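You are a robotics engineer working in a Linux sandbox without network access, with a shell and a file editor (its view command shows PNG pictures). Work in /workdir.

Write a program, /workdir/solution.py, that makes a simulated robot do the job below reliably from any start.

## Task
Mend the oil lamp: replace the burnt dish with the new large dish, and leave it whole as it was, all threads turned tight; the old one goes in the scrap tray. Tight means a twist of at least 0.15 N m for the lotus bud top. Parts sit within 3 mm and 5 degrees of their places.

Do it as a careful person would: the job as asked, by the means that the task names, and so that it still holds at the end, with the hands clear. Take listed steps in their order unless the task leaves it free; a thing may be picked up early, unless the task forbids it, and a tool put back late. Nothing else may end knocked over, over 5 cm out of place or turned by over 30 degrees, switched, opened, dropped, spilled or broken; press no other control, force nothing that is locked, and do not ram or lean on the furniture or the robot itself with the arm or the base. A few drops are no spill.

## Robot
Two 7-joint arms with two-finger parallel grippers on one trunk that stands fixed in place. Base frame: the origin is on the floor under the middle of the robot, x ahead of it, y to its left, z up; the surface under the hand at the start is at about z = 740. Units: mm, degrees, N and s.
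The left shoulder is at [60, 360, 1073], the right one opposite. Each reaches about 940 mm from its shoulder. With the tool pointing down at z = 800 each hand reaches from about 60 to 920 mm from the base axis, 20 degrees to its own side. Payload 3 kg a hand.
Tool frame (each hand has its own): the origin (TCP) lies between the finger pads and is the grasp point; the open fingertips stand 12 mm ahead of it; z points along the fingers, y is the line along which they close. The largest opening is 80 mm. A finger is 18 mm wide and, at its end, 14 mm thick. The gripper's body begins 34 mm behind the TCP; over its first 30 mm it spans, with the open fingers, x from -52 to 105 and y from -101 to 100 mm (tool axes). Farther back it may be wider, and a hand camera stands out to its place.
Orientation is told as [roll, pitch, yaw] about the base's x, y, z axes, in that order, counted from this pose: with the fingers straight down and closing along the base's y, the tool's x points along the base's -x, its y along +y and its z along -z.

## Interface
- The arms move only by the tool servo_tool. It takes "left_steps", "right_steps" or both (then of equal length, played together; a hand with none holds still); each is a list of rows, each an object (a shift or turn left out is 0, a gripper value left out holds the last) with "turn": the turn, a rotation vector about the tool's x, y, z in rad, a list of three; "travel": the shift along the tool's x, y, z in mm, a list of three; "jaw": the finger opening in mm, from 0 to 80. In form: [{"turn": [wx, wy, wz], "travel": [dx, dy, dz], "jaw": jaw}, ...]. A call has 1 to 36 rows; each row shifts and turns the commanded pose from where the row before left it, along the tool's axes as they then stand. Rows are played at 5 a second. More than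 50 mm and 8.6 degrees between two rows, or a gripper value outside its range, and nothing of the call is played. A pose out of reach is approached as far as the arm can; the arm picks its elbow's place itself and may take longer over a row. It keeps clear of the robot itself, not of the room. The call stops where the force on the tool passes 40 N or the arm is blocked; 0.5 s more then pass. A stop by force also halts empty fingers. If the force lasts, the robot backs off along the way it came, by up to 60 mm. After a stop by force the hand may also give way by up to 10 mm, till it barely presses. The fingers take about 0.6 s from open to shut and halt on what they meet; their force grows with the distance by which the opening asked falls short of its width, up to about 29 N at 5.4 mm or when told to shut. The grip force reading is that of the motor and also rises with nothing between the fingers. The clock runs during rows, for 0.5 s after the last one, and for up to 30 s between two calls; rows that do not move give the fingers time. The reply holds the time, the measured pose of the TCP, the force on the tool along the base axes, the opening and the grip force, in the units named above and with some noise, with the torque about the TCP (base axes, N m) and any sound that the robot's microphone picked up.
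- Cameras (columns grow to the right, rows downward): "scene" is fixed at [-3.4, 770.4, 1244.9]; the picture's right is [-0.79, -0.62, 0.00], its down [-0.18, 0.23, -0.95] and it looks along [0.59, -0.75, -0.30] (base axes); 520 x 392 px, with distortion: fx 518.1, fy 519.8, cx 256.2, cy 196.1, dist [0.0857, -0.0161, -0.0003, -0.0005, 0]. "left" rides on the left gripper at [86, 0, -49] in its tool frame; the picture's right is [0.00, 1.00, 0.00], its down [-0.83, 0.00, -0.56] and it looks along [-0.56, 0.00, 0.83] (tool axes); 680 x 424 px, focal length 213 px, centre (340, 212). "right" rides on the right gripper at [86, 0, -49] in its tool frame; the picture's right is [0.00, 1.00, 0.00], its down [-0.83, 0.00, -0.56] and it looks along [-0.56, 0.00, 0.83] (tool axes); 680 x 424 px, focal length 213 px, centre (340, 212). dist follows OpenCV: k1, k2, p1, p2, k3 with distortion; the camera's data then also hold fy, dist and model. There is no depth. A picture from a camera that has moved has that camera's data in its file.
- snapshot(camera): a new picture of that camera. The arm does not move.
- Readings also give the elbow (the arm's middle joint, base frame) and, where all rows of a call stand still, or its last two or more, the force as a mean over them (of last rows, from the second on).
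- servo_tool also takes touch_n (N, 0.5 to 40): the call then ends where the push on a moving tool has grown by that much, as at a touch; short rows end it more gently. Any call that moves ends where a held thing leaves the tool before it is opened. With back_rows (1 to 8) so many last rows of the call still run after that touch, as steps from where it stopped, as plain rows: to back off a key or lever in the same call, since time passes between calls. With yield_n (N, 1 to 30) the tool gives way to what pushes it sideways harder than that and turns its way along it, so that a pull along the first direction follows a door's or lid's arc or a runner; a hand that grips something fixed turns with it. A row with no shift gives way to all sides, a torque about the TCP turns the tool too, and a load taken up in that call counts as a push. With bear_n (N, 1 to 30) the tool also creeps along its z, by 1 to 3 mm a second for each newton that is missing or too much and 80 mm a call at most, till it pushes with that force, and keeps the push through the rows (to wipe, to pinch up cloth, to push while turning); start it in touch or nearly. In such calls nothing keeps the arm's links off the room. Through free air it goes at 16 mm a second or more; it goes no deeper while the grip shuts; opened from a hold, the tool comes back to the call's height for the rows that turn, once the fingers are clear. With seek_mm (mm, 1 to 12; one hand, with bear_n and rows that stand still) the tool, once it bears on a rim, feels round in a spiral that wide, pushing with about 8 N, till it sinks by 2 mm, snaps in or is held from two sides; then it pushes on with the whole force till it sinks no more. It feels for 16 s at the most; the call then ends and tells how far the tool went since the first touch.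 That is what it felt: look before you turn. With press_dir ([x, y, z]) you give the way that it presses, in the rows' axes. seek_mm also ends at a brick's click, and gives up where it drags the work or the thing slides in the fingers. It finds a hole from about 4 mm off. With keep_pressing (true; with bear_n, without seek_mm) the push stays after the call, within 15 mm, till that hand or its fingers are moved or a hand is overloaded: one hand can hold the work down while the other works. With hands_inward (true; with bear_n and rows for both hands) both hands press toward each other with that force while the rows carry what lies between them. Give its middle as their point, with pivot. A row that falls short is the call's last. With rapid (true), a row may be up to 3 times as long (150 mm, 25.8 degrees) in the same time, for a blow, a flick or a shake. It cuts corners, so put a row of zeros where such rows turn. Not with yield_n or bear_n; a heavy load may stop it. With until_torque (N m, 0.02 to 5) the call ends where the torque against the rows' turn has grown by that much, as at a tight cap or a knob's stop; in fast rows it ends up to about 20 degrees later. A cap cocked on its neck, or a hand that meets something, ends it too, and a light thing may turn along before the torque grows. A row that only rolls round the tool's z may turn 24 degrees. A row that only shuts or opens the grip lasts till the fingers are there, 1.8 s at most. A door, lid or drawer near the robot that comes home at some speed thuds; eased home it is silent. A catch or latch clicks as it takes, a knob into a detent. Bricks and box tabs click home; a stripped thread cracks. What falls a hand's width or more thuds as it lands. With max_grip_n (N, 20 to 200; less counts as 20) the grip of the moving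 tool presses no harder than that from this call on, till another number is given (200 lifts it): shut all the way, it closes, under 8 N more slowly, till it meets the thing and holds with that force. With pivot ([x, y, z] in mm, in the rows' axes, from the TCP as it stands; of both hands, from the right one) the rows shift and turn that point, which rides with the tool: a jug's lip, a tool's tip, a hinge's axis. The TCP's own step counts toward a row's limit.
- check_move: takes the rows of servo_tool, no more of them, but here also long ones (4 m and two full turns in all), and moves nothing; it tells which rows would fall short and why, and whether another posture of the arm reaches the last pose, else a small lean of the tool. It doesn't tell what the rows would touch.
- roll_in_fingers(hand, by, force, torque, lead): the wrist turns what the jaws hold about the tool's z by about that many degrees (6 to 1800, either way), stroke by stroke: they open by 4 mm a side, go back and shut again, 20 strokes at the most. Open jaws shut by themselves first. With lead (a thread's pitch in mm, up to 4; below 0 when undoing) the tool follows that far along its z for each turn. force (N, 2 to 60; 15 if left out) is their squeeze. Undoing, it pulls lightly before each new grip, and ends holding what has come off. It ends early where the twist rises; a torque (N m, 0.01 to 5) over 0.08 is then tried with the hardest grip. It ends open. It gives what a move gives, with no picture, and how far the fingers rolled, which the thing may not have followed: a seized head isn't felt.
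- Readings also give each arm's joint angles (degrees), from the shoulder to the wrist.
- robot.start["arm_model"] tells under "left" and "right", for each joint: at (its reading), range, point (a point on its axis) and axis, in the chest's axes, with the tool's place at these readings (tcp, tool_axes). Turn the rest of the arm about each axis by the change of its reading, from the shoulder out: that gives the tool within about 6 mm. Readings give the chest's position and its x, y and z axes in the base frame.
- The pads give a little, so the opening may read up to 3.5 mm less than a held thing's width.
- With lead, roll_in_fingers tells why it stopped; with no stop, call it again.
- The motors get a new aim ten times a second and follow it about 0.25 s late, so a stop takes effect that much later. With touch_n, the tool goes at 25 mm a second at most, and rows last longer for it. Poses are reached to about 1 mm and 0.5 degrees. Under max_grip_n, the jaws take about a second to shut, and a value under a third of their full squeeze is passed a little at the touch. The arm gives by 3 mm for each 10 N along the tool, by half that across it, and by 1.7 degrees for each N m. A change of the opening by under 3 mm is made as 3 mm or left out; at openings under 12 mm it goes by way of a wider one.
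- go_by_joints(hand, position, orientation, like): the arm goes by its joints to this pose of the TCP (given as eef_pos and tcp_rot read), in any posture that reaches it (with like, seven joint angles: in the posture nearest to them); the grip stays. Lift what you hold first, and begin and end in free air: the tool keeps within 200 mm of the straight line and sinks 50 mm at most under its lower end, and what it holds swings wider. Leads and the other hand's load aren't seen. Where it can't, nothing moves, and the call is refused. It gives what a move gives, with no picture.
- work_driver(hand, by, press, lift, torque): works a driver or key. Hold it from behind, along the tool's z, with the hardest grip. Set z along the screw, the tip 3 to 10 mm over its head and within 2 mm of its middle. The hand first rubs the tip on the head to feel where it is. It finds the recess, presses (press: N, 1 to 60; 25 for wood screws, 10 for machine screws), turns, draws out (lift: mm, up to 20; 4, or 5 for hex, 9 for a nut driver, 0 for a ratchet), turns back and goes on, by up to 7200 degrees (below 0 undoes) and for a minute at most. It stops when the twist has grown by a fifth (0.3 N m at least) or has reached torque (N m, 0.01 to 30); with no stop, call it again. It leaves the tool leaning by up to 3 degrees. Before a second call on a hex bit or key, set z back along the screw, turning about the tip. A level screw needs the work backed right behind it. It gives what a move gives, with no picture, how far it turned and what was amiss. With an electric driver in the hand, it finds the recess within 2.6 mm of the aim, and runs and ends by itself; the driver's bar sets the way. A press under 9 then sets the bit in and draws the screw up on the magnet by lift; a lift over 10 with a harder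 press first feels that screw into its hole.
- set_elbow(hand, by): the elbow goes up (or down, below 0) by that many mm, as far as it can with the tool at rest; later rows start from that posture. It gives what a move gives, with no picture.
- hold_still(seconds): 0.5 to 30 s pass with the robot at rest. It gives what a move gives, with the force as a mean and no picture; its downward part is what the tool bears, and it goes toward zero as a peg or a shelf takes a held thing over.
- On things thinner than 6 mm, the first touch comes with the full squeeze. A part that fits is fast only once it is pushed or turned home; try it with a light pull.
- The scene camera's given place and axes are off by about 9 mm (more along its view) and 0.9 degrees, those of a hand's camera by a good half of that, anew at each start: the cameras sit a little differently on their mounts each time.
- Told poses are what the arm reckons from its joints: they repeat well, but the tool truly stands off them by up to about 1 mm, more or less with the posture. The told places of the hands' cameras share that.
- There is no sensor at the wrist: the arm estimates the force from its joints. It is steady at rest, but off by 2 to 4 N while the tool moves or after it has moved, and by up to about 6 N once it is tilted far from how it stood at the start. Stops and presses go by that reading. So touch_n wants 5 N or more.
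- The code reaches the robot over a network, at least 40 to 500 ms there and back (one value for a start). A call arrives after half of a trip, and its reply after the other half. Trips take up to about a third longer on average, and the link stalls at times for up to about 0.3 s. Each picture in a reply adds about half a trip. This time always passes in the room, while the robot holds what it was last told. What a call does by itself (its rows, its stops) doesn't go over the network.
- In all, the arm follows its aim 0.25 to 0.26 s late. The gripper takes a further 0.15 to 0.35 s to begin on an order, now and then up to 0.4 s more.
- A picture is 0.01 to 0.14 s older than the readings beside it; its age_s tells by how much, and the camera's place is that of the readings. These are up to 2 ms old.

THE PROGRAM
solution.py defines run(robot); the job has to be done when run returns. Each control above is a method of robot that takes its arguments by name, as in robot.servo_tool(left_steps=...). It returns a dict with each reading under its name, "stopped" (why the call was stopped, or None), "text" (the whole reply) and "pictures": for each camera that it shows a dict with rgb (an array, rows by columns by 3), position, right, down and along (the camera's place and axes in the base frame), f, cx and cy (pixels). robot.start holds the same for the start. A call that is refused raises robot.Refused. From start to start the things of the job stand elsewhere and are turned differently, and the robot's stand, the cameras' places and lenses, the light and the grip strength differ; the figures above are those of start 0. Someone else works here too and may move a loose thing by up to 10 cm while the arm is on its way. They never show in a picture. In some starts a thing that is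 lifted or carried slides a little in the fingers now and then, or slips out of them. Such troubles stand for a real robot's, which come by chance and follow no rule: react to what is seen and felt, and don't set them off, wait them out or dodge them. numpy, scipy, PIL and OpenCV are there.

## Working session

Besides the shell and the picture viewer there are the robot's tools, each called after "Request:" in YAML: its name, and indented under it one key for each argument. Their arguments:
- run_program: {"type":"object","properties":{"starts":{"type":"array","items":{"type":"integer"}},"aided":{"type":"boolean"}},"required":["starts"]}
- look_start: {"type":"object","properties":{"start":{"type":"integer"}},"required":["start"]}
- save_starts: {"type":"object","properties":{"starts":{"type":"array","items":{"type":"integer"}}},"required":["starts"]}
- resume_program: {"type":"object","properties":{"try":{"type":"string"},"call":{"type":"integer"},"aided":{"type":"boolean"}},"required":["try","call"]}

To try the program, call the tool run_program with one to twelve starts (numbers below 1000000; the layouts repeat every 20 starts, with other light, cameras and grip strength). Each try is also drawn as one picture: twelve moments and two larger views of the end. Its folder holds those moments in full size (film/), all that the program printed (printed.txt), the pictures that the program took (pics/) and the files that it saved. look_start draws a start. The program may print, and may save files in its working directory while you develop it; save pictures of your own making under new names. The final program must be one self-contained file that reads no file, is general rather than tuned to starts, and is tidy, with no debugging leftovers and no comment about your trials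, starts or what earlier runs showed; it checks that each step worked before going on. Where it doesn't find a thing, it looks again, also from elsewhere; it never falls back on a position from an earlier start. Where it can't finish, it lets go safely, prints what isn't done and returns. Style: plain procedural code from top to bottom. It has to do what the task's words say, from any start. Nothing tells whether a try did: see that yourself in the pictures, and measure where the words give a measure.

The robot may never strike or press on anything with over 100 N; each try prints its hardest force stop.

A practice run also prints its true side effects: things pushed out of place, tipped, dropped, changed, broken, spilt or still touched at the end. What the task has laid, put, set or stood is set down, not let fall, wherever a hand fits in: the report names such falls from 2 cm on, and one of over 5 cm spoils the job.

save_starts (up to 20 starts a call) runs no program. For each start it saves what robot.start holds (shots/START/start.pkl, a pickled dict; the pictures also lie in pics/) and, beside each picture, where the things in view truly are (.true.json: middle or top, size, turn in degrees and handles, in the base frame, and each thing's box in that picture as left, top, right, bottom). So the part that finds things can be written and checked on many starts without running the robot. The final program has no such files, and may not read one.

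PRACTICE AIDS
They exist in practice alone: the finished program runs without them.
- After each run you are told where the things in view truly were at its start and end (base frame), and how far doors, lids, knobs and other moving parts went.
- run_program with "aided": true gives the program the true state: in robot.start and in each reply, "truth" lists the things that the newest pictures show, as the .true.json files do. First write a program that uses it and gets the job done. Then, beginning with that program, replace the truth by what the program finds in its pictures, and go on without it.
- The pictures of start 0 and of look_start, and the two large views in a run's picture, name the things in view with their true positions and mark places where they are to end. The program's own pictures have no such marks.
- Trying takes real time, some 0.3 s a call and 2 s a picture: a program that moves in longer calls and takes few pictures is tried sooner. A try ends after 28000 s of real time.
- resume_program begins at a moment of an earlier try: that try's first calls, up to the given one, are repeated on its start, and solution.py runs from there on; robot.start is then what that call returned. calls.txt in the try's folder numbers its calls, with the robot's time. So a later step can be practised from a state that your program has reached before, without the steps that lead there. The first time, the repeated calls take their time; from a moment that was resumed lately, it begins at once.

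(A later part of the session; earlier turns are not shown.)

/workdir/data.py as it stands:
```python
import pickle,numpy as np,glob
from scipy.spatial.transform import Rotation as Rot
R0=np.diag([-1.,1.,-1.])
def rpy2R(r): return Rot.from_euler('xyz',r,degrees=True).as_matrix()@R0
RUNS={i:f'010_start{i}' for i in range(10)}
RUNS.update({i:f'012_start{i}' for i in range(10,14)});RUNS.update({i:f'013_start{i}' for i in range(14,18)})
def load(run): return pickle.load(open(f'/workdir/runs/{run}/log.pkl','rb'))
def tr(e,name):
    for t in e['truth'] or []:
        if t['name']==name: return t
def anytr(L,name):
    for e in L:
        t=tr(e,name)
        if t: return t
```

```bash
cd /workdir; cat src/a_vision.py
```

```text
"""Mends the oil lamp with the left hand, guided by the camera on that hand.

The top is unscrewed, the parts over the burnt dish are laid aside, the burnt dish goes in the
scrap tray, the new dish and the other parts go back on the rod, and the top is turned tight.
Lengths are in mm and angles in degrees. A pose is a pair (place, axes) in the base frame.
"""
import itertools
import math

import cv2
import numpy as np
from scipy.optimize import least_squares
from scipy.spatial.transform import Rotation as Rot

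TABLE = 740.0
TRAVEL_HEIGHT = 965.0
SHOULDER = np.array([60.0, 360.0])
UP = np.array([0.0, 0.0, 1.0])
ROUND = np.linspace(0, 2 * np.pi, 60, endpoint=False)
CELL = 4
GRID = np.stack(np.meshgrid(np.arange(120.0, 1080, CELL), np.arange(-480.0, 720, CELL), indexing="ij"), axis=2)

# Shapes: colour class, profile as (height, radius), and a five-lobed rim as (height, radius by harmonics).
BRASS, RED, BLACK, STEEL = (255, 0, 0), (0, 255, 0), (0, 0, 255), (0, 0, 0)
SHAPES = {
    "foot": (BRASS, [(0, 55), (4, 55), (8, 51), (20, 37), (32, 20), (38, 13)], None),
    "rod": (STEEL, [(0, 3), (142, 3)], None),
    "stem": (BRASS, [(0, 12), (7, 12), (8, 10), (17, 16), (27, 10), (31, 12)], None),
    "burnt": (BLACK, [(0, 14), (3, 30), (9, 44), (9, 12), (28, 12)], (10, 55, 5.95, 2.4, 0.45)),
    "large": (BRASS, [(0, 14), (3, 30), (9, 44), (9, 12), (28, 12)], (10, 55, 5.95, 2.4, 0.45)),
    "spool": (BRASS, [(0, 12), (4, 12), (8, 8), (13, 12), (18, 8), (22, 12), (26, 12)], None),
    "small": (BRASS, [(0, 12), (3, 20), (9, 30), (9, 12), (28, 12)], (11, 36.75, 3.95, 1.7, 0.35)),
    "bead": (RED, [(0, 6.5), (2, 10.5), (5, 13.5), (9, 14.4), (13, 13.5), (16, 10.5), (18, 6.5)], None),
    "top": (BRASS, [(0, 9.8), (3, 10.4), (6, 7), (9, 8.5), (12, 11.4), (15, 12.9), (18, 13.4), (22, 12.3),
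                    (26, 9.7), (31, 5.9), (40, 0.6)], None),
    "tray": (RED, [(0, 82.5), (30, 82.5)], None),
}
RADIUS = {name: sum(rim[1:]) if rim else max(r for _, r in profile) for name, (_, profile, rim) in SHAPES.items()}
HEIGHT = {name: profile[-1][0] for name, (_, profile, _) in SHAPES.items()}
RADIUS["lamp"] = RADIUS["large"]
SEATS = {"foot": 0, "rod": 38, "stem": 38, "burnt": 69, "large": 69, "spool": 97, "small": 123, "bead": 151, "top": 169}
# Grips: height of the tool over the part's base, width between the pads, lean of the hand.
# Leaning lets the rod pass between the gripper's body and its camera.
GRIPS = {"top": (18.5, 26.6, 0), "bead": (13, 27.4, 0), "small": (29, 23, 40), "spool": (17, 23, 40),
         "burnt": (27, 23, 40), "large": (24, 23, 40)}
# The tilts at which the small parts can rest, and the leans at which the hand can take a part from the table.
RESTS = {"top": (0, 79, 126), "bead": (0, 90), "spool": (0, 90)}
LEANS = (-28, -20, 0, 20, 40, 50)
DISHES = ("burnt", "large", "small")
WHOLE = ["foot", "rod", "stem", "large", "spool", "small", "bead", "top"]
ROD_END, THREAD, PITCH, PLATE, TRAY_FLOOR = 180, 6.0, 1.0, 9, 4
TIGHT, TWIST_PER_DEGREE = 0.15, 0.0033
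SLIDE, SLIDE_AND_SPIN = np.eye(6)[:2], np.eye(6)[[0, 1, 5]]
SEEN, SURE = 0.3, 0.42
PATIENCE = 14

ARM, EYE, MAP, THINGS, ON_ROD, LOST, STRAYS = {}, {}, {}, {}, {}, {}, {}


class Stuck(Exception):
    """The job cannot go on."""


class Mishap(Exception):
    """A step went wrong and may be tried again."""


def spin(degrees):
    return Rot.from_euler("z", degrees, degrees=True).as_matrix()


def yaw_of(axes):
    return math.degrees(math.atan2(-axes[0, 1], axes[1, 1]))


def tilt_of(axes):
    return math.degrees(math.acos(np.clip(axes[2, 2], -1, 1)))


def at(place, height):
    return np.array([place[0], place[1], height], float)


def apart(place, other):
    return np.linalg.norm(place[..., :2] - other[:2], axis=-1)


def disc(radius):
    return cv2.getStructuringElement(cv2.MORPH_ELLIPSE, (2 * round(radius / CELL) + 1,) * 2)


def cells(layer, points):
    index = np.clip(np.round((points[..., :2] - GRID[0, 0]) / CELL).astype(int), 0, np.subtract(layer.shape, 1))
    return layer[index[..., 0], index[..., 1]]


# ---------------------------------------------------------------- pictures

def told_camera(picture):
    return np.array(picture["position"], float), np.column_stack([picture["right"], picture["down"], picture["along"]])


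def centre_of(picture):
    return np.array([picture["cx"], picture["cy"]]) - 0.5


def true_camera(picture):
    place, axes = told_camera(picture)
    return {"at": place + axes @ EYE["shift"], "axes": axes @ EYE["turn"], "f": picture["f"], "centre": centre_of(picture)}


def project(view, points):
    local = (points - view["at"]) @ view["axes"]
    return view["f"] * local[..., :2] / np.maximum(local[..., 2:], 5) + view["centre"]


def chroma(rgb):
    logs = np.log(cv2.GaussianBlur(rgb.astype(np.float32), (0, 0), 0.7) + 8)
    return logs[..., 0] - logs[..., 1], logs[..., 1] - logs[..., 2], np.exp(logs).mean(axis=2) - 8


def finger_pads(pictures):
    """The pixels of the two dark fingertips, which alone stay dark in all pictures."""
    brightest = np.max([picture["rgb"].mean(axis=2) for picture in pictures], axis=0).astype(np.float32)
    pads = []
    for left in (170, 390):
        window = cv2.resize(brightest[255:365, left:left + 120], None, fx=4, fy=4, interpolation=cv2.INTER_CUBIC)
        dark, usual = np.percentile(window, [5, 50])
        mask = cv2.morphologyEx((window < dark + 0.38 * (usual - dark)).astype(np.uint8), cv2.MORPH_OPEN, np.ones((9, 9)))
        _, _, stats, middles = cv2.connectedComponentsWithStats(mask)
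        pads.append((middles[1 + np.argmax(stats[1:, 4])] + 0.5) / 4 - 0.5 + (left, 255))
    return np.array(pads)


def shared_features(pictures):
    """Rows of (picture, other picture, pixel, other pixel) for features seen twice."""
    mask = np.full(pictures[0]["rgb"].shape[:2], 255, np.uint8)
    mask[370:] = mask[265:, 110:280] = mask[265:, 400:570] = 0
    sift = cv2.SIFT_create(contrastThreshold=0.012, enable_precise_upscale=True)
    found = [sift.detectAndCompute(cv2.cvtColor(picture["rgb"], cv2.COLOR_RGB2GRAY), mask) for picture in pictures]
    return np.array([(i, j, *found[i][0][best.queryIdx].pt, *found[j][0][best.trainIdx].pt)
                     for i, j in itertools.combinations(range(len(pictures)), 2)
                     for best, second in cv2.BFMatcher().knnMatch(found[i][1], found[j][1], k=2)
                     if best.distance < 0.75 * second.distance])


def calibrate(pictures):
    """Finds how the camera truly sits on its mount, and the colour of the table in its pictures."""
    focal, centre = pictures[0]["f"], centre_of(pictures[0])
    places, axes = (np.array(part) for part in zip(*map(told_camera, pictures)))
    features = shared_features(pictures)

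    def ray_misses(error, rows):
        i, j = rows[:, :2].astype(int).T
        origins, frames = places + axes @ error[:3], axes @ Rot.from_rotvec(error[3:], degrees=True).as_matrix()
        a, b = (np.einsum("nij,nj->ni", frames[k], np.column_stack([(pixels - centre) / focal, np.ones(len(rows))]))
                for k, pixels in ((i, rows[:, 2:4]), (j, rows[:, 4:])))
        base = origins[j] - origins[i]
        lines = [np.einsum("nji,nj->ni", frames[k], np.cross(base, ray))[:, :2] for k, ray in ((i, b), (j, a))]
        return focal * (a * np.cross(base, b)).sum(axis=1) / np.linalg.norm(np.hstack(lines), axis=1)

    rough = np.zeros(6)
    for gate, scale in ((12, 2), (3, 0.5), (1.2, 0.3)):
        good = features[np.abs(ray_misses(rough, features)) < gate]
        rough = least_squares(lambda e: np.r_[ray_misses(e, good), e[:3] / 30, e[3:] / 3], rough, loss="soft_l1", f_scale=scale).x
    pads, (mount, mount_axes) = finger_pads(pictures), EYE["mount"]

    def pad_misses(error):
        camera = {"at": mount + mount_axes @ error[:3], "f": focal, "centre": centre,
                  "axes": mount_axes @ Rot.from_rotvec(error[3:], degrees=True).as_matrix()}
        pixels = project(camera, np.array([[1.8, -44.5, 1.7], [1.8, 44.5, 1.7]]))
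        return np.r_[(pixels - pads).ravel() / 0.1, (error - rough) / [2, 2, 2, 0.1, 0.1, 0.1]]

    error = least_squares(pad_misses, rough).x
    EYE.update(shift=error[:3], turn=Rot.from_rotvec(error[3:], degrees=True).as_matrix())
    ahead = np.array([(x, y, TABLE) for x in range(420, 700, 5) for y in range(-100, 350, 5)])
    samples = []
    for picture in pictures:
        pixels = project(true_camera(picture), ahead).astype(int)
        pixels = pixels[((pixels >= 0) & (pixels < (2 * centre[0], 265))).all(axis=1)]
        samples.append(np.dstack(chroma(picture["rgb"]))[pixels[:, 1], pixels[:, 0]])
    EYE["wood"] = np.median(np.vstack(samples), axis=0)


def make_view(picture, gap):
    """Sorts the pixels into brass, red and black, into wood and paper, and masks the hand."""
    view = true_camera(picture)
    a, b, light = chroma(picture["rgb"])
    a0, b0, light0 = EYE["wood"]
    for width in (0.07, 0.04):
        near = np.hypot(a - a0, 0.6 * (b - b0)) < width
        if near.sum() > 5000:
            a0, b0, light0 = np.median(a[near]), np.median(b[near]), np.median(light[near])
    a, b, light = a - a0, b - b0, light / light0
    grey = np.clip(-(0.21 * a + 0.33 * b) / 0.08, 0, 1)
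    red = np.clip((a - 0.1) / 0.4, 0, 1)
    near_black = cv2.dilate(cv2.blur(grey * (light < 0.55) * (1 - red), (3, 3)), np.ones((7, 7)))
    black = np.clip((0.85 - light) / 0.5, 0, 1) * near_black * (1 - red)
    brass = np.clip((0.6 * b - a - 0.02) / 0.07, 0, 1) * np.clip(2 - 2 * grey + (light > 1.7), 0, 1) * (1 - black)
    view["colours"] = np.dstack([brass * np.clip(light / 0.15 - 1, 0, 1), red, black]).astype(np.float32)
    view["ground"] = np.dstack([(np.abs(0.6 * b - a) < 0.05) & (grey < 0.6), (grey > 0.9) & (light > 1.05)]).astype(np.float32)
    place, axes = told_camera(picture)
    tool_axes = axes @ EYE["mount"][1].T
    view["tool"] = place - tool_axes @ EYE["mount"][0], tool_axes
    blocks = [[(x * w, side * (gap / 2 + y), z) for x in (-1, 1)
               for w, y, z in ((9.5, -1, 13), (9.5, 14, 13), (9.5, -1, -10), (12, 4, -40), (12, 34, -40))] for side in (-1, 1)]
    blocks.append([(x, y, z) for x, z in ((-18, -36), (19, -36), (32, -55)) for y in (-101, 101)])
    view["seen"] = np.ones(a.shape, np.uint8)
    return masked(view, [project(view, view["tool"][0] + block @ tool_axes.T) for block in blocks], 2)


def masked(view, polygons, margin):
    clear = np.ones_like(view["seen"])
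    for points in polygons:
        cv2.fillConvexPoly(clear, cv2.convexHull(points.round().astype(np.int32)), 0)
    return dict(view, seen=view["seen"] * cv2.erode(clear, np.ones((2 * margin + 1,) * 2, np.uint8), borderValue=0))


# ---------------------------------------------------------------- fitting shapes to pictures

def stack_of(name):
    return list(ON_ROD.items()) if name == "lamp" else [(name, 0)]


def pose_of(name):
    if name in ON_ROD:
        place, axes = THINGS["lamp"]
        return place + ON_ROD[name] * UP, axes
    return THINGS[name]


def seat_of(name):
    """How high a part's base is when it is put on the rod; the top then rests on the start of its thread."""
    return SEATS[name] + THREAD * (name == "top")


def outlines(view, name, place, axes):
    """The thing's picture as polygons, each as (height of its part, colour, pixels)."""
    polygons = []
    for part, lift in stack_of(name):
        colour, profile, rim = SHAPES[part]
        z, r = np.array(profile, float).T[:, :, None]
        if part == "tray":
            r = r / np.maximum(np.abs(np.cos(ROUND)), np.abs(np.sin(ROUND)))
        rings = np.stack([r * np.cos(ROUND), r * np.sin(ROUND), z + lift + 0 * ROUND], axis=2)
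        rings = project(view, place + rings @ axes.T).astype(np.float32)
        shapes = [cv2.convexHull(rings[i:i + 2].reshape(-1, 2))[:, 0] for i in range(len(rings) - 1)]
        if rim:
            r = sum(c * np.cos(5 * k * ROUND) for k, c in enumerate(rim[1:]))
            edge = np.column_stack([r * np.cos(ROUND), r * np.sin(ROUND), rim[0] + lift + 0 * ROUND])
            shapes.append(project(view, place + edge @ axes.T))
        polygons += [(place[2] + lift, colour, pixels) for pixels in shapes]
    return polygons


def frame_of(view, polygons, margin):
    points = np.vstack([pixels for _, _, pixels in polygons])
    size = view["seen"].shape[::-1]
    low = np.clip(points.min(axis=0) - margin, 0, np.subtract(size, 8)).astype(int)
    high = np.clip(points.max(axis=0) + margin, low + 8, size).astype(int)
    return np.s_[low[1]:high[1], low[0]:high[0]]


def draw(polygons, frame):
    rows, cols = frame
    canvas = np.zeros((3 * (rows.stop - rows.start), 3 * (cols.stop - cols.start), 3), np.uint8)
    for _, colour, pixels in sorted(polygons, key=lambda polygon: polygon[0]):
        fine = ((pixels - (cols.start, rows.start)) * 3 + 1) * 16
        cv2.fillPoly(canvas, [fine.round().astype(np.int32)], colour, shift=4)
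    return cv2.resize(canvas, None, fx=1 / 3, fy=1 / 3, interpolation=cv2.INTER_AREA).astype(np.float32) / 255


def edges(image, seen, blur):
    weight = seen.astype(np.float32)
    fine, coarse = (cv2.GaussianBlur(image * weight[..., None], (0, 0), s) / (cv2.GaussianBlur(weight, (0, 0), s)[..., None] + 1e-3)
                    for s in (blur, 2.5 * blur))
    return (fine - coarse)[seen > 0].ravel()


def shifted(place, axes, twist):
    return place + twist[:3], Rot.from_rotvec(twist[3:], degrees=True).as_matrix() @ axes


def fit(views, name, pose, freedoms, blurs=(4, 2, 1)):
    """Moves the pose along its freedoms till the thing, drawn among the other things, matches the views.

    Returns the pose and how well the thing's drawn edges correlate with those that the other things leave unexplained.
    """
    backdrops = [[polygon for other in THINGS if other != name for polygon in outlines(view, other, *THINGS[other])]
                 for view in views]
    pixel = min(np.linalg.norm(view["at"] - pose[0]) / view["f"] for view in views)
    for blur in np.divide(blurs, min(pixel, 1)):
        frames = [frame_of(view, outlines(view, name, *pose), 5 * blur + 3) for view in views]

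        def drawn(twist, others=True):
            own = [[] if twist is None else outlines(view, name, *shifted(*pose, twist)) for view in views]
            return np.concatenate([edges(draw(backdrop * others + polygons, frame), view["seen"][frame], blur)
                                   for view, frame, backdrop, polygons in zip(views, frames, backdrops, own)])

        seen = np.concatenate([edges(view["colours"][frame], view["seen"][frame], blur) for view, frame in zip(views, frames)])
        step = 0.7 * blur * pixel
        for rounds_left in range(4, -1, -1):
            model = drawn(np.zeros(6))
            gain = max(model @ seen / (model @ model + 1e-6), 0.3)
            if not rounds_left or not len(freedoms):
                break
            slopes = np.column_stack([(drawn(step * way) - drawn(-step * way)) / 2 for way in freedoms])
            change = np.linalg.solve(slopes.T @ slopes + 1e-3 * np.eye(len(freedoms)), slopes.T @ (seen / gain - model))
            pose = shifted(*pose, step * np.clip(change, -3, 3) @ freedoms)
            if np.abs(change).max() < 0.1:
                break
    backdrop, alone = drawn(None), drawn(np.zeros(6), False)
    own, rest = drawn(np.zeros(6)) - backdrop, seen - gain * backdrop
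    return pose, float(own @ rest / math.sqrt(max(own @ own, 0.3 * alone @ alone) * (rest @ rest + 0.15 * alone @ alone) + 0.1))


def score_of(found):
    return found[1]


def from_above(views, layer, height):
    """The mean of one layer of the views over the level plane at this height."""
    total, count = 0, 0
    for view in views:
        pixels = project(view, np.dstack([GRID, np.full(GRID.shape[:2], height)])).astype(np.float32)
        seen = cv2.remap(view["seen"], pixels, None, cv2.INTER_NEAREST)[..., None].astype(np.float32)
        total, count = total + seen * cv2.remap(view[layer], pixels, None, cv2.INTER_LINEAR), count + seen
    return total / np.maximum(count, 1)


def map_table(views):
    """Maps the table top, the room on its bare wood, and the leaflets that lean at its back."""
    wood, paper = np.moveaxis(from_above(views, "ground", TABLE), 2, 0)
    bare = cv2.morphologyEx((cv2.blur(wood, (3, 3)) > 0.45).astype(np.uint8), cv2.MORPH_OPEN, disc(8))
    _, labels, stats, _ = cv2.connectedComponentsWithStats(bare)
    bare = (labels == 1 + np.argmax(stats[1:, 4])).astype(np.uint8)
    top = cv2.fillConvexPoly(np.zeros_like(bare), cv2.convexHull(cv2.findNonZero(bare)), 1)
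    white = cv2.morphologyEx((paper > 0.6).astype(np.uint8), cv2.MORPH_OPEN, disc(4))
    white = cv2.morphologyEx(cv2.morphologyEx(white, cv2.MORPH_CLOSE, disc(20)), cv2.MORPH_OPEN, disc(16))
    white *= cv2.dilate(top, disc(20)) * (GRID[..., 0] > np.median(GRID[bare > 0][:, 0]))
    sheets = np.zeros_like(bare)
    for outline in cv2.findContours(white, cv2.RETR_EXTERNAL, cv2.CHAIN_APPROX_SIMPLE)[0]:
        if cv2.contourArea(outline) * CELL ** 2 > 5000:
            cv2.fillConvexPoly(sheets, cv2.convexHull(outline), 1)
    depth = CELL * np.cumsum(np.maximum.accumulate(sheets, axis=0), axis=0)
    MAP["wall"] = np.where(depth > 0, TABLE + np.minimum(20 + 2 * depth, 280), 0).astype(np.float32)
    MAP["table"] = top * (1 - cv2.morphologyEx((depth > 0).astype(np.uint8), cv2.MORPH_CLOSE, np.ones((1, 301 // CELL))))
    MAP["red"] = cv2.dilate(cv2.morphologyEx(from_above(views, "colours", TABLE)[..., 1], cv2.MORPH_OPEN, disc(16)), disc(16)) > 0.6
    MAP["room"], MAP["inside"] = (CELL * cv2.distanceTransform(area, cv2.DIST_L2, 5) for area in (bare, top))


def freedoms_of(name, axes):
    return SLIDE if name in RESTS and tilt_of(axes) < 10 or name == "lamp" and len(ON_ROD) < 4 else SLIDE_AND_SPIN


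def middle_of(name, pose):
    return pose[0] + HEIGHT.get(name, 0) / 2 * pose[1][:, 2]


def lowest_point(name, axes):
    """How far a part with these axes reaches down, counted up from the middle of its base."""
    _, profile, rim = SHAPES[name]
    return min(z * axes[2, 2] - r * math.hypot(*axes[:2, 2]) for z, r in profile + ([rim[:2]] if rim else []))


def resting(name, spot, tilt, yaw):
    """The pose of a part that rests with its middle over this spot, tipped and turned by so much."""
    axes = spin(yaw) @ Rot.from_euler("y", tilt, degrees=True).as_matrix()
    return at(spot - HEIGHT[name] / 2 * axes[:, 2], spot[2] - lowest_point(name, axes)), axes


def blobs(views, name, level):
    """How much each cell looks like the middle of this part on this level."""
    radius = RADIUS[name]
    layer = from_above(views, "colours", level + 0.45 * HEIGHT[name])[..., np.argmax(SHAPES[name][0])]
    core, edge, rim = (disc(r).astype(np.float32) for r in (0.85 * radius, 1.1 * radius + 4, 1.1 * radius + 24))
    ring = (cv2.filter2D(layer, -1, rim) - cv2.filter2D(layer, -1, edge)) / (rim.sum() - edge.sum())
    return cv2.filter2D(layer, -1, core / core.sum()) - ring


def nearest_views(views, place):
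    showing = [view for view in views if (np.abs(project(view, place) - view["centre"]) < 0.92 * view["centre"]).all()]
    return sorted(showing, key=lambda view: np.linalg.norm(view["at"] - place))[:3]


def likely_spots(name, views):
    """The middles of the likeliest blobs for this thing on the table, apart from other known things."""
    marks = [(part, TABLE + lift) for part, lift in stack_of(name) if name != "lamp" or RADIUS[part] > 30]
    likely = np.mean([blobs(views, *mark) for mark in marks], axis=0) * MAP["table"] * (MAP["inside"] > 0.6 * RADIUS[name])
    likely[MAP["red"]] *= name != "bead"
    for other, pose in THINGS.items():
        if other != name and ("tray" not in (name, other) or "lamp" in (name, other)):
            likely[apart(GRID, middle_of(other, pose)) < 0.8 * RADIUS[other] + 4] = 0
    spots = []
    while len(spots) < 4 and likely.max() > 0.08:
        spot = at(GRID[np.unravel_index(likely.argmax(), likely.shape)], TABLE)
        likely[apart(GRID, spot) < RADIUS[name] + 10] = 0
        spots.append(spot + TRAY_FLOOR * (name in GRIPS and in_tray(spot)) * UP)
    return spots


def ranked_fits(name, views, poses, freedoms=None, blurs=(4, 2, 1)):
    """Fits each of the poses to the views nearest to it; the best comes first."""
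    fits = [fit(nearest_views(views, place), name, (place, axes), freedoms_of(name, axes) if freedoms is None else freedoms, blurs)
            for place, axes in poses if nearest_views(views, place)]
    return sorted(fits, key=score_of, reverse=True) + [(None, 0.0)]


def in_tray(place, margin=0):
    return "tray" in THINGS and np.abs(THINGS["tray"][1].T @ (place - THINGS["tray"][0]))[:2].max() < RADIUS["tray"] - margin


def search(name, views):
    """The best fit for a thing that stands somewhere on the table."""
    yaws = (0, 30, 60) if name == "tray" else (0, 24, 48) if len(freedoms_of(name, np.eye(3))) > 2 else (0,)
    return ranked_fits(name, views, [(spot, spin(yaw)) for spot in likely_spots(name, views) for yaw in yaws])[0]


def best_rest(name, views, spots):
    """The best fit for a part that rests at one of these spots in any of its ways; near ties are put to all views."""
    turns = [(tilt, yaw) for tilt in RESTS[name][1:] for yaw in range(0, 360 if name == "top" else 180, 45)] if name in RESTS else []
    turns += [(0, yaw) for yaw in ((0,) if turns else (0, 24, 48))]
    rough = ranked_fits(name, views, [resting(name, spot, *turn) for spot in spots for turn in turns], [], (4,))
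    fine = ranked_fits(name, views, [pose for pose, score in rough[:8] if score > 0.1], None, (4, 2))
    rivals = [(pose, score) for pose, score in fine if pose and score > 0.85 * fine[0][1]]
    return max(rivals, key=lambda rival: sum(fit([view], name, rival[0], [], (2,))[1] for view in views), default=fine[0])


def locate(name, views):
    """Fits the thing where it was last seen, else searches for it. Tells whether it was found."""
    pose, score = ranked_fits(name, views, [THINGS[name]] if name in THINGS else [])[0]
    if score < SURE:
        pose, score = max((pose, score), search(name, views), key=score_of)
    if score > SEEN:
        THINGS[name] = pose
    return score > SEEN
```

```bash
cd /workdir; cat src/z_dev.py; cat m2.sh rep.sh build.sh ed.py; grep -n "" runs/025_start134/out.txt | awk 'NR>=1' | wc -l; awk '$1+0>400 && $1+0<560' runs/025_start134/out.txt | cut -c1-220 | head -80
```

```text
# ================================================================ development logging
import pickle, time, traceback
_LOG, _OUT = [], []
_run = run
def _p(*a):
    _OUT[0].write(f"{ARM.get('now', {}).get('clock', 0):6.1f} " + " ".join(str(x) for x in a) + "\n"); _OUT[0].flush()
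INJECT, SEED = 0, 0
if INJECT: PATIENCE = 16
_PLAN, _WAY = {}, [0]
def _plan(start):
    rng = np.random.default_rng(int(abs(start["left_eef_pos"][0] * 1e4 + start["right_eef_pos"][1] * 10)) + SEED)
    _PLAN.clear()
    for name in ("top", "bead", "small", "spool", "burnt", "large"):
        for where in ("rod", "table"):
            chance = INJECT * (2 if name in RESTS else 0.6)
            _PLAN[name, where] = [round(rng.uniform(25, 60) if rng.random() < 0.8 else rng.uniform(60, 300)) for _ in range(2) if rng.random() < chance]
    _p("plan", {k[0] + "/" + k[1]: v for k, v in _PLAN.items() if v})
def _inject(kw):
    if not ARM.get("held"):
        _WAY[:] = [0, "rod" if ARM.get("aim") and ARM["aim"][0][2] > 800 else "table"]; return False
    key = ARM["held"], _WAY[1]
    if not _PLAN[key] or len(kw) > 1: return False
    for i, row in enumerate(kw["left_steps"]):
        d = np.linalg.norm(row.get("travel", 0))
        if _WAY[0] + d > _PLAN[key][0]:
            t = (_PLAN[key].pop(0) - _WAY[0]) / d
            kw["left_steps"] = kw["left_steps"][:i] + [{k: (np.array(v) * t).tolist() for k, v in row.items()}, {"jaw": gap() + 9}, {}, {}]
            return True
        _WAY[0] += d
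class _Proxy:
    def __init__(self, robot): self.r, self.start, self.Refused = robot, robot.start, robot.Refused; _LOG.append(("start", {}, {k: v for k, v in robot.start.items() if k != "pictures"}))
    def __getattr__(self, name):
        def call(**kw):
            slip = name == "servo_tool" and _inject(kw)
            r = getattr(self.r, name)(**kw)
            if slip:
                r = self.r.servo_tool(left_steps=[{"jaw": 0}, {}]); r["stopped"] = f"injected slip of {ARM['held']} at {r['left_eef_pos']}"
            _LOG.append((name, kw, {k: v for k, v in r.items() if k != "pictures"}))
            if name == "go_by_joints": _p("  UNWIND", r["left_joint angles"], r["stopped"])
            if name == "snapshot": ARM["truth"] = r.get("truth")
            if name == "check_move" and "fall short:" in r["text"]: _p("  check", r["text"][:150])
            if name == "servo_tool" and r["stopped"] and "as much as was asked" not in r["stopped"]: _p("  STOP", r["stopped"])
            return r
        return call
_NAMES = dict(lamp="oil lamp foot", large="large dish", burnt="burnt dish", small="small dish", spool="lamp spool", bead="red enamel bead", top="lotus bud top", tray="scrap")
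def _err(name, pose):
    t = [t for t in ARM.get("truth") or [] if t["name"] == _NAMES[name]]
    if not t: return f"{np.round(pose[0], 1)} yaw {yaw_of(pose[1]):.1f}"
    t = t[0]; off = {"large": 5.9, "burnt": 5.9, "small": 3.9}.get(name, 0); a = math.radians(t["yaw"] - 90)
    c = np.array(t.get("centre", t.get("top")), float) - off * np.array([math.cos(a), math.sin(a), 0])
    mid = pose[0] + pose[1][:, 2] * {"lamp": 90, "tray": 4}.get(name, HEIGHT.get(name, 0) / 2)
    return f"err {np.round(mid - c, 1).tolist()} yaw {(yaw_of(pose[1]) - t['yaw'] + 90 + 36) % 72 - 36:.1f} tilt {math.degrees(math.acos(min(1, pose[1][2, 2]))):.1f}/{t.get('tilt')}"
def _wrap(name, after=None):
    f = globals()[name]
    def g(*a, **k):
        try: r = f(*a, **k)
        except (Mishap, Stuck) as e:
            _p(name, "RAISED", str(e)[:90]); raise
        except Exception:
            if name in ("mend", "survey"): _p("Error", traceback.format_exc()); print(traceback.format_exc()[-600:])
            raise
        try:
            if after: after(r, *a, **k)
        except Exception as e: _p("LOGERR", name, repr(e))
        return r
    globals()[name] = g
def _pose(p): return "None" if p is None else f"{np.round(p[0], 1).tolist()} b{bearing(p):.0f} l{lean_of(p[1]):.0f} room {forearm_room(p):.0f}"
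_FIT = [None]
_FITS = []
_wrap("fit", lambda r, *a, **k: (_FIT.__setitem__(0, r), _FITS.append(r)))
def _score(p): return max([s for q, s in _FITS[-30:] if q is p] or [0])
_wrap("locate", lambda r, n, v: _p("  locate", n, r, f"s{_score(THINGS.get(n)):.2f}", _err(n, THINGS[n]) if r else ""))
_wrap("check_hold", lambda r, v: _p("  hold", "SLID" * bool(r), f"s{_FITS[-2][1]:.2f}/{_FITS[-1][1]:.2f} fit", _err(ARM["held"], _FITS[-2][0]), "| kept", _err(ARM["held"], held_pose(v["tool"])), "gap", gap()))
_wrap("choose", lambda r, *a, **k: _p("  choose", _pose(r)))
_wrap("feel", lambda r, h, *a: _p("  feel", r, round(h, 1), ARM["now"]["left_eef_pos"], ARM["now"]["left_wrist_force"]))
_wrap("twist_let_go", lambda r: _p("  twist", round(r, 2), "past", round((169 - ON_ROD["top"]) * 360), "grip", _GRIP[0], "true", [t["yaw"] for t in ARM.get("truth") or [] if t["name"] in (_NAMES["lamp"], _NAMES["top"])]))
_GRIP = [0]
_wrap("close_on", lambda r, n, **k: _GRIP.__setitem__(0, ARM["now"]["left_grasp_force"]))
_wrap("sits_right", lambda r, n: _p("  sits", r, f"s{_FIT[0][1]:.2f}", _err(n, _FIT[0][0]), f"rel {yaw_of(THINGS['lamp'][1].T @ _FIT[0][0][1]):.1f}"))
_wrap("take", lambda r, n: _p("took", n, "call", len(_LOG) - 1))
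_wrap("set_down", lambda r, *a: _p("LAID", *a, "call", len(_LOG) - 1))
_wrap("put_on_rod", lambda r, *a: _p("PUT", *a, "call", len(_LOG) - 1))
_wrap("is_bare", lambda r, *a: r or _p("  not bare"))
_wrap("best_rest", lambda r, n, v, sp: _p("  fallen", n, len(v), len(sp), f"s{r[1]:.2f}", r[0] and _err(n, r[0]), [(t.get("centre"), t.get("tilt")) for t in ARM.get("truth") or [] if t["name"] == _NAMES[n]]))
_wrap("screw_tight"); _wrap("mend"); _wrap("survey"); _wrap("find_fallen", lambda r, n: _p("found", n, n in ON_ROD, "call", len(_LOG) - 1))
def run(robot):
    _LOG.clear(); _OUT[:] = [open("out.txt", "w")]
    _plan(robot.start)
    try: _run(_Proxy(robot))
    except Exception:
        _p(traceback.format_exc()); print(traceback.format_exc()[-600:])
    finally:
        if not hasattr(type(robot), "mock"): pickle.dump(_LOG, open("log.pkl", "wb"))
#!/bin/bash
cd /workdir; export OMP_NUM_THREADS=1 OPENBLAS_NUM_THREADS=1
python mock.py $1 > /tmp/a.txt 2>&1 & python mock.py $2 > /tmp/b.txt 2>&1; wait
cat /tmp/a.txt /tmp/b.txt | grep -v "^The top is\|injected\|rammed top -2" | uniq -c | sed 's/np.float64//; s/^ *1 //' | cut -c1-150
#!/bin/bash
for d in runs/$1_start*; do echo "== $d"; grep -E "plan|SLID|RAISED|False s|fallen|found|not bare|Error|choose None|left the tool|sits False" $d/out.txt | grep -v "^.*put_on_rod RAISED\|take RAISED stopped\|RAISED injected" | cut -c1-${2:-150} | head -${3:-14}; done
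#!/bin/bash
cd /workdir; cat src/a_vision.py src/b_arm.py src/c_job.py > final.py
if [ "$1" = final ]; then cp final.py solution.py; else cat final.py src/z_dev.py > solution.py; fi
python -c "import solution" && wc -l final.py
def sub(s,a,b):
    assert s.count(a)>=1,a
    return s.replace(a,b)
def cut(s,a,b,new):
    i=s.index(a);j=s.index(b,i);return s[:i]+new+s[j:]
515
 401.7   feel True 895.4 [537.6, 123.1, 932.4] [1.4, -0.8, -0.3]
 401.7   STOP stopped in row 3 (left hand): it sank and bears again, or is held from two sides; the commanded pose is now the measured one
 409.5   feel True 895.4 [535.9, 122.2, 903.0] [2.0, 0.3, -1.0]
 412.0 PUT bead call 215
 412.0   choose [460.5, 279.1, 758.5] b261 l0 room 152
 415.7   locate top True s0.75 err [0.4, -0.7, 0.0] yaw 10.0 tilt 0.0/0
 420.1   feel False 758.5 [460.8, 279.1, 758.6] [0.3, 0.0, -0.8]
 420.1   locate top True s0.78 err [0.3, -0.2, 0.0] yaw 10.0 tilt 0.0/0
 422.2 took top call 222
 422.2   choose [537.2, 122.2, 933.8] b251 l0 room 183
 422.2   STOP stopped in row 4 (left hand): the held thing left the tool; the commanded pose is now the measured one
 424.1 put_on_rod RAISED stopped in row 4 (left hand): the held thing left the tool; the commanded pose is now the 
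 434.0   fallen top 3 4 s0.86 err [-0.5, -1.7, -0.8] yaw 35.2 tilt 126.0/126 [([431.0, 287.0, 753.0], 126)]
 434.0 found top False call 231
 434.0   choose [430.5, 285.3, 753.0] b181 l0 room 180
 434.0   choose [430.5, 285.3, 753.0] b181 l0 room 180
 443.4   fallen top 4 1 s0.85 err [-1.4, -0.9, -0.8] yaw 31.1 tilt 126.0/126 [([431.0, 287.0, 753.0], 126)]
 450.7   feel False 753.0 [430.0, 285.6, 753.1] [1.1, -1.2, -1.3]
 450.7   fallen top 5 1 s0.83 err [-1.2, -0.8, -0.8] yaw 30.9 tilt 126.0/126 [([431.0, 287.0, 753.0], 126)]
 459.4 took top call 239
 459.4   choose [475.4, 241.4, 755.8] b276 l47 room 139
 466.9   hold  s0.81/0.80 fit err [-46.2, 44.2, -62.8] yaw -34.1 tilt 126.0/79 | kept err [-0.8, -1.6, -0.1] yaw -14.3 tilt 79.1/79 gap 26.9
 471.8   feel True 740.0 [475.6, 242.3, 754.7] [-1.0, -0.7, 0.2]
 474.4 LAID top table call 246
 474.4 PUT top call 246
 483.0   fallen top 3 4 s0.87 err [0.5, -1.8, -0.4] yaw -23.5 tilt 79.0/79 [([472.0, 243.0, 754.0], 79)]
 483.0 found top False call 252
 483.0   choose [472.5, 241.2, 756.0] b272 l40 room 111
 483.0   choose [472.5, 241.2, 756.0] b272 l40 room 111
 489.7   fallen top 4 1 s0.86 err [0.1, -1.8, -0.4] yaw -23.1 tilt 79.0/79 [([472.0, 243.0, 754.0], 79)]
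 496.7   feel False 756.0 [472.0, 241.0, 756.2] [-1.6, -0.7, -0.6]
 496.7   fallen top 5 1 s0.85 err [-0.1, -2.1, -0.4] yaw -23.1 tilt 79.0/79 [([472.0, 243.0, 754.0], 79)]
 505.2 took top call 260
 505.2   choose [476.7, 240.7, 756.0] b276 l40 room 115
 509.1   hold  s0.82/0.78 fit err [-5.2, -0.9, -61.8] yaw -26.8 tilt 126.0/79 | kept err [-1.4, -2.1, -0.3] yaw -23.9 tilt 79.0/79 gap 26.9
 514.0   feel True 740.0 [477.5, 240.7, 755.6] [-1.3, 0.0, -0.7]
 516.6 LAID top table call 267
 516.6 PUT top call 267
 525.7   fallen top 3 4 s0.87 err [1.0, -1.8, -0.4] yaw -12.7 tilt 79.0/79 [([480.0, 242.0, 754.0], 79)]
 525.7 found top False call 273
 525.7   choose [481.0, 240.2, 756.0] b280 l40 room 118
 525.7   choose [481.0, 240.2, 756.0] b280 l40 room 118
 532.1   fallen top 4 1 s0.86 err [0.7, -1.2, -0.4] yaw -13.1 tilt 79.0/79 [([480.0, 242.0, 754.0], 79)]
 538.7   feel False 756.0 [480.2, 239.9, 756.4] [-1.2, -0.8, -0.9]
 538.7   fallen top 5 1 s0.85 err [0.5, -1.5, -0.4] yaw -13.9 tilt 79.0/79 [([480.0, 242.0, 754.0], 79)]
 547.0 took top call 281
 547.0   choose [476.0, 240.1, 756.4] b276 l40 room 114
 550.9   hold  s0.83/0.79 fit err [4.5, -1.3, -61.8] yaw -8.5 tilt 126.0/79 | kept err [-1.0, -2.5, -0.5] yaw -13.2 tilt 79.2/79 gap 26.9
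 555.7   feel True 740.0 [476.2, 239.4, 756.0] [0.0, 0.0, -1.9]
 558.4 LAID top table call 288
 558.4 PUT top call 288
```

```bash
cd /workdir; cat replay.py; cat mock.py
```

```text
import sys,pickle,json,glob,os,importlib.util,numpy as np,cv2,copy
class End(BaseException): pass
class Replay:
    mock=1
    class Refused(Exception): pass
    def __init__(s,run):
        s.d=f'/workdir/runs/{run}';s.L=pickle.load(open(s.d+'/log.pkl','rb'));s.i=0;s.cal=[l.split() for l in open(s.d+'/calls.txt') if l[0].isdigit()]
        s.start=dict(s.L[0][2],pictures={'left':s.pic(0)});s.files=sorted(glob.glob(s.d+'/pics/*_left.png'));s.k=0
    def pic(s,n,f=None):
        f=f or f'{s.d}/pics/000_left.png';j=json.load(open(f[:-3]+'json'));j['rgb']=cv2.imread(f)[...,::-1].copy();j['file']=f;return j
    def __getattr__(s,name):
        def call(**kw):
            s.i+=1
            if s.i>=len(s.L) or s.L[s.i][0]!=name: raise End(f'diverged at {s.i}/{len(s.L)}')
            r=s.L[s.i][2]
            if name=='snapshot': s.k+=1;r=dict(r,pictures={'left':s.pic(0,s.files[s.k])});s.truth=r.get('truth')
            return r
        return call
def load(run):
    spec=importlib.util.spec_from_file_location('s'+run,f'/workdir/runs/{run}/solution.py');M=importlib.util.module_from_spec(spec);spec.loader.exec_module(M);return M
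if __name__=='__main__':
    os.makedirs('/tmp/rp',exist_ok=True);os.makedirs(f'/tmp/rp/{sys.argv[1]}',exist_ok=True);os.chdir(f'/tmp/rp/{sys.argv[1]}')
    for run in sys.argv[1:]:
        M=load(run);R=Replay(run);out=[];f=M.check_hold
        def hook(view):
            if not M.ARM.get('askew') and M.gap()>12:
                v=dict(view,colours=(view['colours']*255).astype(np.uint8));v.pop('ground')
                out.append(dict(run=run,view=v,name=M.ARM['held'],before=M.held_pose(view['tool']),THINGS=copy.deepcopy(M.THINGS),ON_ROD=dict(M.ON_ROD),truth=R.truth,clock=M.ARM['now']['clock'],file=R.files[R.k]))
            return f(view)
        M.check_hold=hook;M._OUT[:]=[open('out.txt','w')]
        try: M._run(R);print(run,'complete',len(out),flush=True)
        except End as e: print(run,e,len(out),flush=True)
        pickle.dump(out,open(f'/tmp/rp/{run}.pkl','wb'))
import sys,pickle,math,json,glob,time,numpy as np,cv2,importlib.util
from scipy.spatial.transform import Rotation as Rot
import data,kin,fa
spec=importlib.util.spec_from_file_location('sol','/workdir/solution.py');M=importlib.util.module_from_spec(spec);spec.loader.exec_module(M)
_mv=M.make_view;_cal=M.calibrate;_map=M.map_table
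apart=M.apart
class Mock:
    mock = 1
    class Refused(Exception): pass
    def __init__(s,lay,seed=0,events=()):
        s.rng=np.random.default_rng(seed);s.events=list(events)
        s.L=L=data.load(data.RUNS[lay]);s.V=[e for e in L if e['cam']=='left' and e['tag'] in('start','survey')][:6]
        S=s.V[0]['S'];s.p=np.array(S['left_eef_pos']);s.R=data.rpy2R(S['left_tcp_rot']);s.q=np.radians(S['left_joint angles']);s.S=S
        c,C=M.told_camera(s.V[0]['pic']);s.mount=(s.R.T@(c-s.p),s.R.T@C)
        g=lambda n:data.anytr(L,n)
        s.T={'lamp':(M.at(g('oil lamp foot')['centre'],740),M.spin(g('oil lamp foot')['yaw']-90)),'tray':(M.at(g('scrap')['top'],740),M.spin(g('scrap')['yaw']))}
        t=g('large dish');a=np.radians(t['yaw']-90);s.T['large']=(M.at(np.array(t['centre'][:2])-5.9*np.array([np.cos(a),np.sin(a)]),740),M.spin(t['yaw']-90))
        s.rod={n:h for n,h in M.SEATS.items() if n!='large'};s.yaw={}
        s.gap=80.;s.held=None;s.t=0;s.n=0;s.thread=0.;s.worst=(99,);s.minm=(99,)
        s.start=dict(s.reply(),pictures={'left':s.V[0]['pic']})
        def cal(p):
            _cal([e['pic'] for e in s.V]);s.sv=[_mv(e['pic'],80) for e in s.V];M.EYE.update(shift=np.zeros(3),turn=np.eye(3))
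        M.calibrate=cal;M.map_table=lambda v:_map(s.sv)
        def mv(pic,gap):
            v=_mv(pic,gap)
            if 'mock' in pic:
                P=[]
                for st,pose in pic['mock']: P+=M.outlines(v,st[0][0],*pose)
                v['colours']=0.7*M.draw(P,np.s_[0:424,0:680])
            return v
        M.make_view=mv
    def reply(s,stopped=None):
        r=Rot.from_matrix(s.R@np.diag([-1,1,-1])).as_euler('xyz',degrees=True)
        tw=np.clip((-s.thread)*0.0035,0,0.3) if s.held=='top' and 'top' in s.rod else 0
        return dict({'left_joint angles':np.degrees(s.q).round(1).tolist()},clock=s.t,left_eef_pos=s.p.round(1).tolist(),left_tcp_rot=r.round(1).tolist(),left_finger_gap=s.gap,left_grasp_force=30 if s.held else 0,left_wrist_force=[0,0,0],left_wrist_torque=[0,0,tw+s.rng.normal()*.012],right_eef_pos=s.S['right_eef_pos'],right_tcp_rot=s.S['right_tcp_rot'],stopped=stopped,text='')
    def pose(s,n):
        if n==s.held and n not in s.rod: return s.p+s.R@s.hold[0],s.R@s.hold[1]
        if n in s.rod: return s.T['lamp'][0]+M.UP*s.rod[n],s.yaw.get(n,s.T['lamp'][1])
        return s.T[n]
    def snapshot(s,camera):
        s.t+=.3;C=s.R@s.mount[1];pic=dict(s.V[0]['pic'],position=s.p+s.R@s.mount[0],right=C[:,0],down=C[:,1],along=C[:,2])
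        names=[n for n in s.T if n!='lamp']+list(s.rod)+([s.held] if s.held and s.held not in s.rod else [])
        pic['mock']=sorted([([(n,0)],s.pose(n)) for n in names],key=lambda x:x[1][0][2]-(x[0][0][0]=='tray'))
        return dict(pictures={'left':pic},stopped=None,text='')
    def go_by_joints(s,hand,position,orientation,like):
        s.p=np.array(position,float);s.R=data.rpy2R(orientation);s.q=np.radians(like);s.t+=3;return s.reply()
    def hold_still(s,seconds): s.t+=seconds+.2;return s.reply()
    def check_move(s,left_steps):
        s.t+=.2;p,R,q=s.p.copy(),s.R.copy(),s.q.copy()
        for i,r in enumerate(left_steps):
            p=p+R@r['travel'];R=R@Rot.from_rotvec(r['turn']).as_matrix();q,err,m,_=kin.ik(q,p,R,14)
            if err>3: return {'text':f'left hand would fall short: row {i}/{len(left_steps)} j{m.argmin()+1} {m.min():.0f} err {err:.0f} {M._pose((p,R))} {np.degrees(q).round()}','left hand would fall short':'row 1'}
        return {'text':'ok'}
    def support(s):
        pl,ax=s.pose(s.held);d=np.linalg.norm((pl-s.T['lamp'][0])[:2])
        if d<3: return pl[2]-740-(175 if s.held=='top' else M.SEATS[s.held])
        low=min((pl+ax@[r*math.cos(a),r*math.sin(a),z])[2] for z,r in M.SHAPES[s.held][1] for a in M.ROUND[::3])
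        return low-(744 if np.abs(s.T['tray'][1].T@(pl-s.T['tray'][0]))[:2].max()<70 else 740)
    def release(s):
        n=s.held
        if n not in s.rod:
            pl,ax=s.pose(n);h=s.support()
            if h>3: print('   fall',n,round(h))
            if h>20 and not (apart(pl,s.T['lamp'][0])<3 and (pl[2]<920 or s.rng.random()<.3)):
                spot=M.at(pl+s.rng.normal(size=3)*15,740);tip=0 if n in('small','large','burnt') or s.rng.random()<.4 else s.rng.choice(M.RESTS[n][1:])
                if apart(pl,s.T['lamp'][0])<75:
                    dishes=[d for d in('small','burnt','large') if d in s.rod];u=M.spin(s.rng.uniform(0,360))[:,0]
                    if dishes and n in('top','bead','spool') and s.rng.random()<.7:
                        d=s.rng.choice(dishes);spot=s.T['lamp'][0]+(s.rod[d]+9)*M.UP+u*(25 if d=='small' else s.rng.uniform(25,38))
                    else: spot=s.T['lamp'][0]+u*(M.RADIUS[n]+s.rng.uniform(60,120))
                s.T[n]=M.resting(n,spot,tip,s.rng.uniform(0,360));print('   ->',(spot-s.T['lamp'][0]).round(),tip);s.held=None;return
            if np.linalg.norm((pl-s.T['lamp'][0])[:2])<3: s.rod[n]=175 if n=='top' else M.SEATS[n];s.yaw[n]=M.spin(M.yaw_of(ax))
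            else: s.T[n]=(M.at(M.middle_of(n,(pl,ax)),744 if np.abs(s.T['tray'][1].T@(pl-s.T['tray'][0]))[:2].max()<70 else 740),M.spin(M.yaw_of(ax))) if (ax[2,2] if n=='top' else abs(ax[2,2]))>.9 else M.resting(n,M.at(M.middle_of(n,(pl,ax)),740),126 if n=='top' and ax[2,2]<-.15 else M.RESTS[n][1],math.degrees(math.atan2(ax[1,2],ax[0,2])))
        s.held=None
    def clearance(s):
        P=s.p+M.HAND@s.R.T
        _,B,r,_,_=fa.balls(np.degrees(s.q));s.arm=min(getattr(s,'arm',999),round((np.hypot(apart(B,s.T['lamp'][0]),np.clip(B[:,2]-920,0,None))-r).min()))
        for n in list(s.T):
            pl,ax=s.T[n]
            for part,lift in (s.rod.items() if n=='lamp' else [(n,0)]):
                if np.linalg.norm((s.p-pl)[:2])<8 and n!='tray': continue
                loc=(P-pl)@ax
                d=np.abs(np.abs(loc[:,:2]).max(1)-82)-2 if n=='tray' else np.linalg.norm(loc[:,:2],axis=1)-M.RADIUS[part]
                c=np.maximum(d,loc[:,2]-lift-M.HEIGHT[part]).min()
                if c<s.worst[0]: s.worst=(round(c,1),part,s.p.round().tolist())
    def servo_tool(s,left_steps=None,right_steps=None,touch_n=None,until_torque=None,**k):
        s.t+=.7;s.n+=1
        if s.gap==6 and touch_n: return s.reply("as much as was asked; row's line")
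        assert s.gap!=6 or 'jaw' in left_steps[0]
        if right_steps: s.t+=3;return s.reply()
        assert 1<=len(left_steps)<=36
        for r in left_steps:
            for e in list(s.events):
                out=e(s)
                if out: s.events.remove(e)
                if out=='slip': return s.reply('the held thing left the tool; the commanded pose is now the measured one')
            tr=np.array(r.get('travel',[0,0,0.]));tu=np.array(r.get('turn',[0,0,0.]));s.t+=.2 if not touch_n else np.linalg.norm(tr)/25
            assert np.linalg.norm(tr)<=50 and np.degrees(np.linalg.norm(tu))<=(8.6 if tr.any() or tu[:2].any() else 24),r
            if 'jaw' in r:
                s.t+=.6
                if r['jaw']>0:
                    if s.held: s.release()
                    s.gap=r['jaw']
                else:
                    s.gap=6 if apart(s.p,s.T['lamp'][0])<5 and s.p[2]<920 else 0
                    for n in M.GRIPS:
                        if n in s.rod or n in s.T:
                            pl,ax=s.pose(n);d=s.R.T@(pl+ax[:,2]*M.GRIPS[n][0]-s.p)
                            if np.linalg.norm(d)<10.5:
                                s.held=n;s.gap=M.GRIPS[n][1];s.hold=(s.R.T@(pl-s.p)-[0,d[1],0],s.R.T@ax);s.T.pop(n,None)
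                                if n!='top' or s.thread>2160: s.rod.pop(n,None)
                                break
            if s.held=='top' and 'top' in s.rod:
                s.thread=max(s.thread-np.degrees(tu[2]),-80);s.rod['top']=169+np.clip(s.thread,0,2160)/360
                if touch_n and (s.R@tr)[2]>0:
                    if s.thread<2160: return s.reply("as much as was asked; row's line")
                    s.hold=(s.R.T@(s.pose('top')[0]-s.p),s.hold[1]);del s.rod['top']
            elif s.held=='top' and tu[2]>0.05 and not tr.any() and s.support()<1: s.rod['top']=175;s.thread=2160-np.degrees(tu[2])
            s.p=s.p+s.R@tr;s.R=s.R@Rot.from_rotvec(tu).as_matrix()
            s.q,err,m,_=kin.ik(s.q,s.p,s.R,8,k=.15) if tr.any() or tu.any() else (s.q,0,np.array([99]),0)
            if m.min()<s.minm[0]: s.minm=(round(m.min()),int(m.argmin())+1,s.p.round().tolist())
            if err>5: print('   short',round(err),s.p.round(),'j',m.argmin()+1,'b',round(M.bearing((s.p,s.R))))
            s.clearance()
            if s.held and s.held not in s.rod:
                h=s.support()
                if h<0 and touch_n: s.p=s.p-h*M.UP;return s.reply("as much as was asked; row's line")
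                if h<-2: print('   rammed',s.held,round(h))
        return s.reply()
    def verdict(s):
        ok=list(s.rod)==['foot','rod','stem','large','spool','small','bead','top'] and s.thread<-45 and np.abs(s.T['tray'][1].T@(s.T['burnt'][0]-s.T['tray'][0]))[:2].max()<20
        return ok,[round((M.yaw_of(s.yaw[n])-M.yaw_of(s.T['lamp'][1])+36)%72-36,1) for n in('large','small') if n in s.yaw],round(s.t),s.n,s.worst,s.minm,'arm',s.arm
if __name__=='__main__':
    import os;os.makedirs(f'/tmp/m{sys.argv[1]}',exist_ok=True);os.chdir(f'/tmp/m{sys.argv[1]}')
    for lay in map(int,sys.argv[1:]):
        t0=time.time();r=Mock(lay%20,lay);r.start['left_eef_pos'][0]+=lay//20*.01;M.run(r);os.system(f'cp out.txt /tmp/out{lay}.txt');print(lay,*r.verdict(),'cpu',round(time.time()-t0))
```

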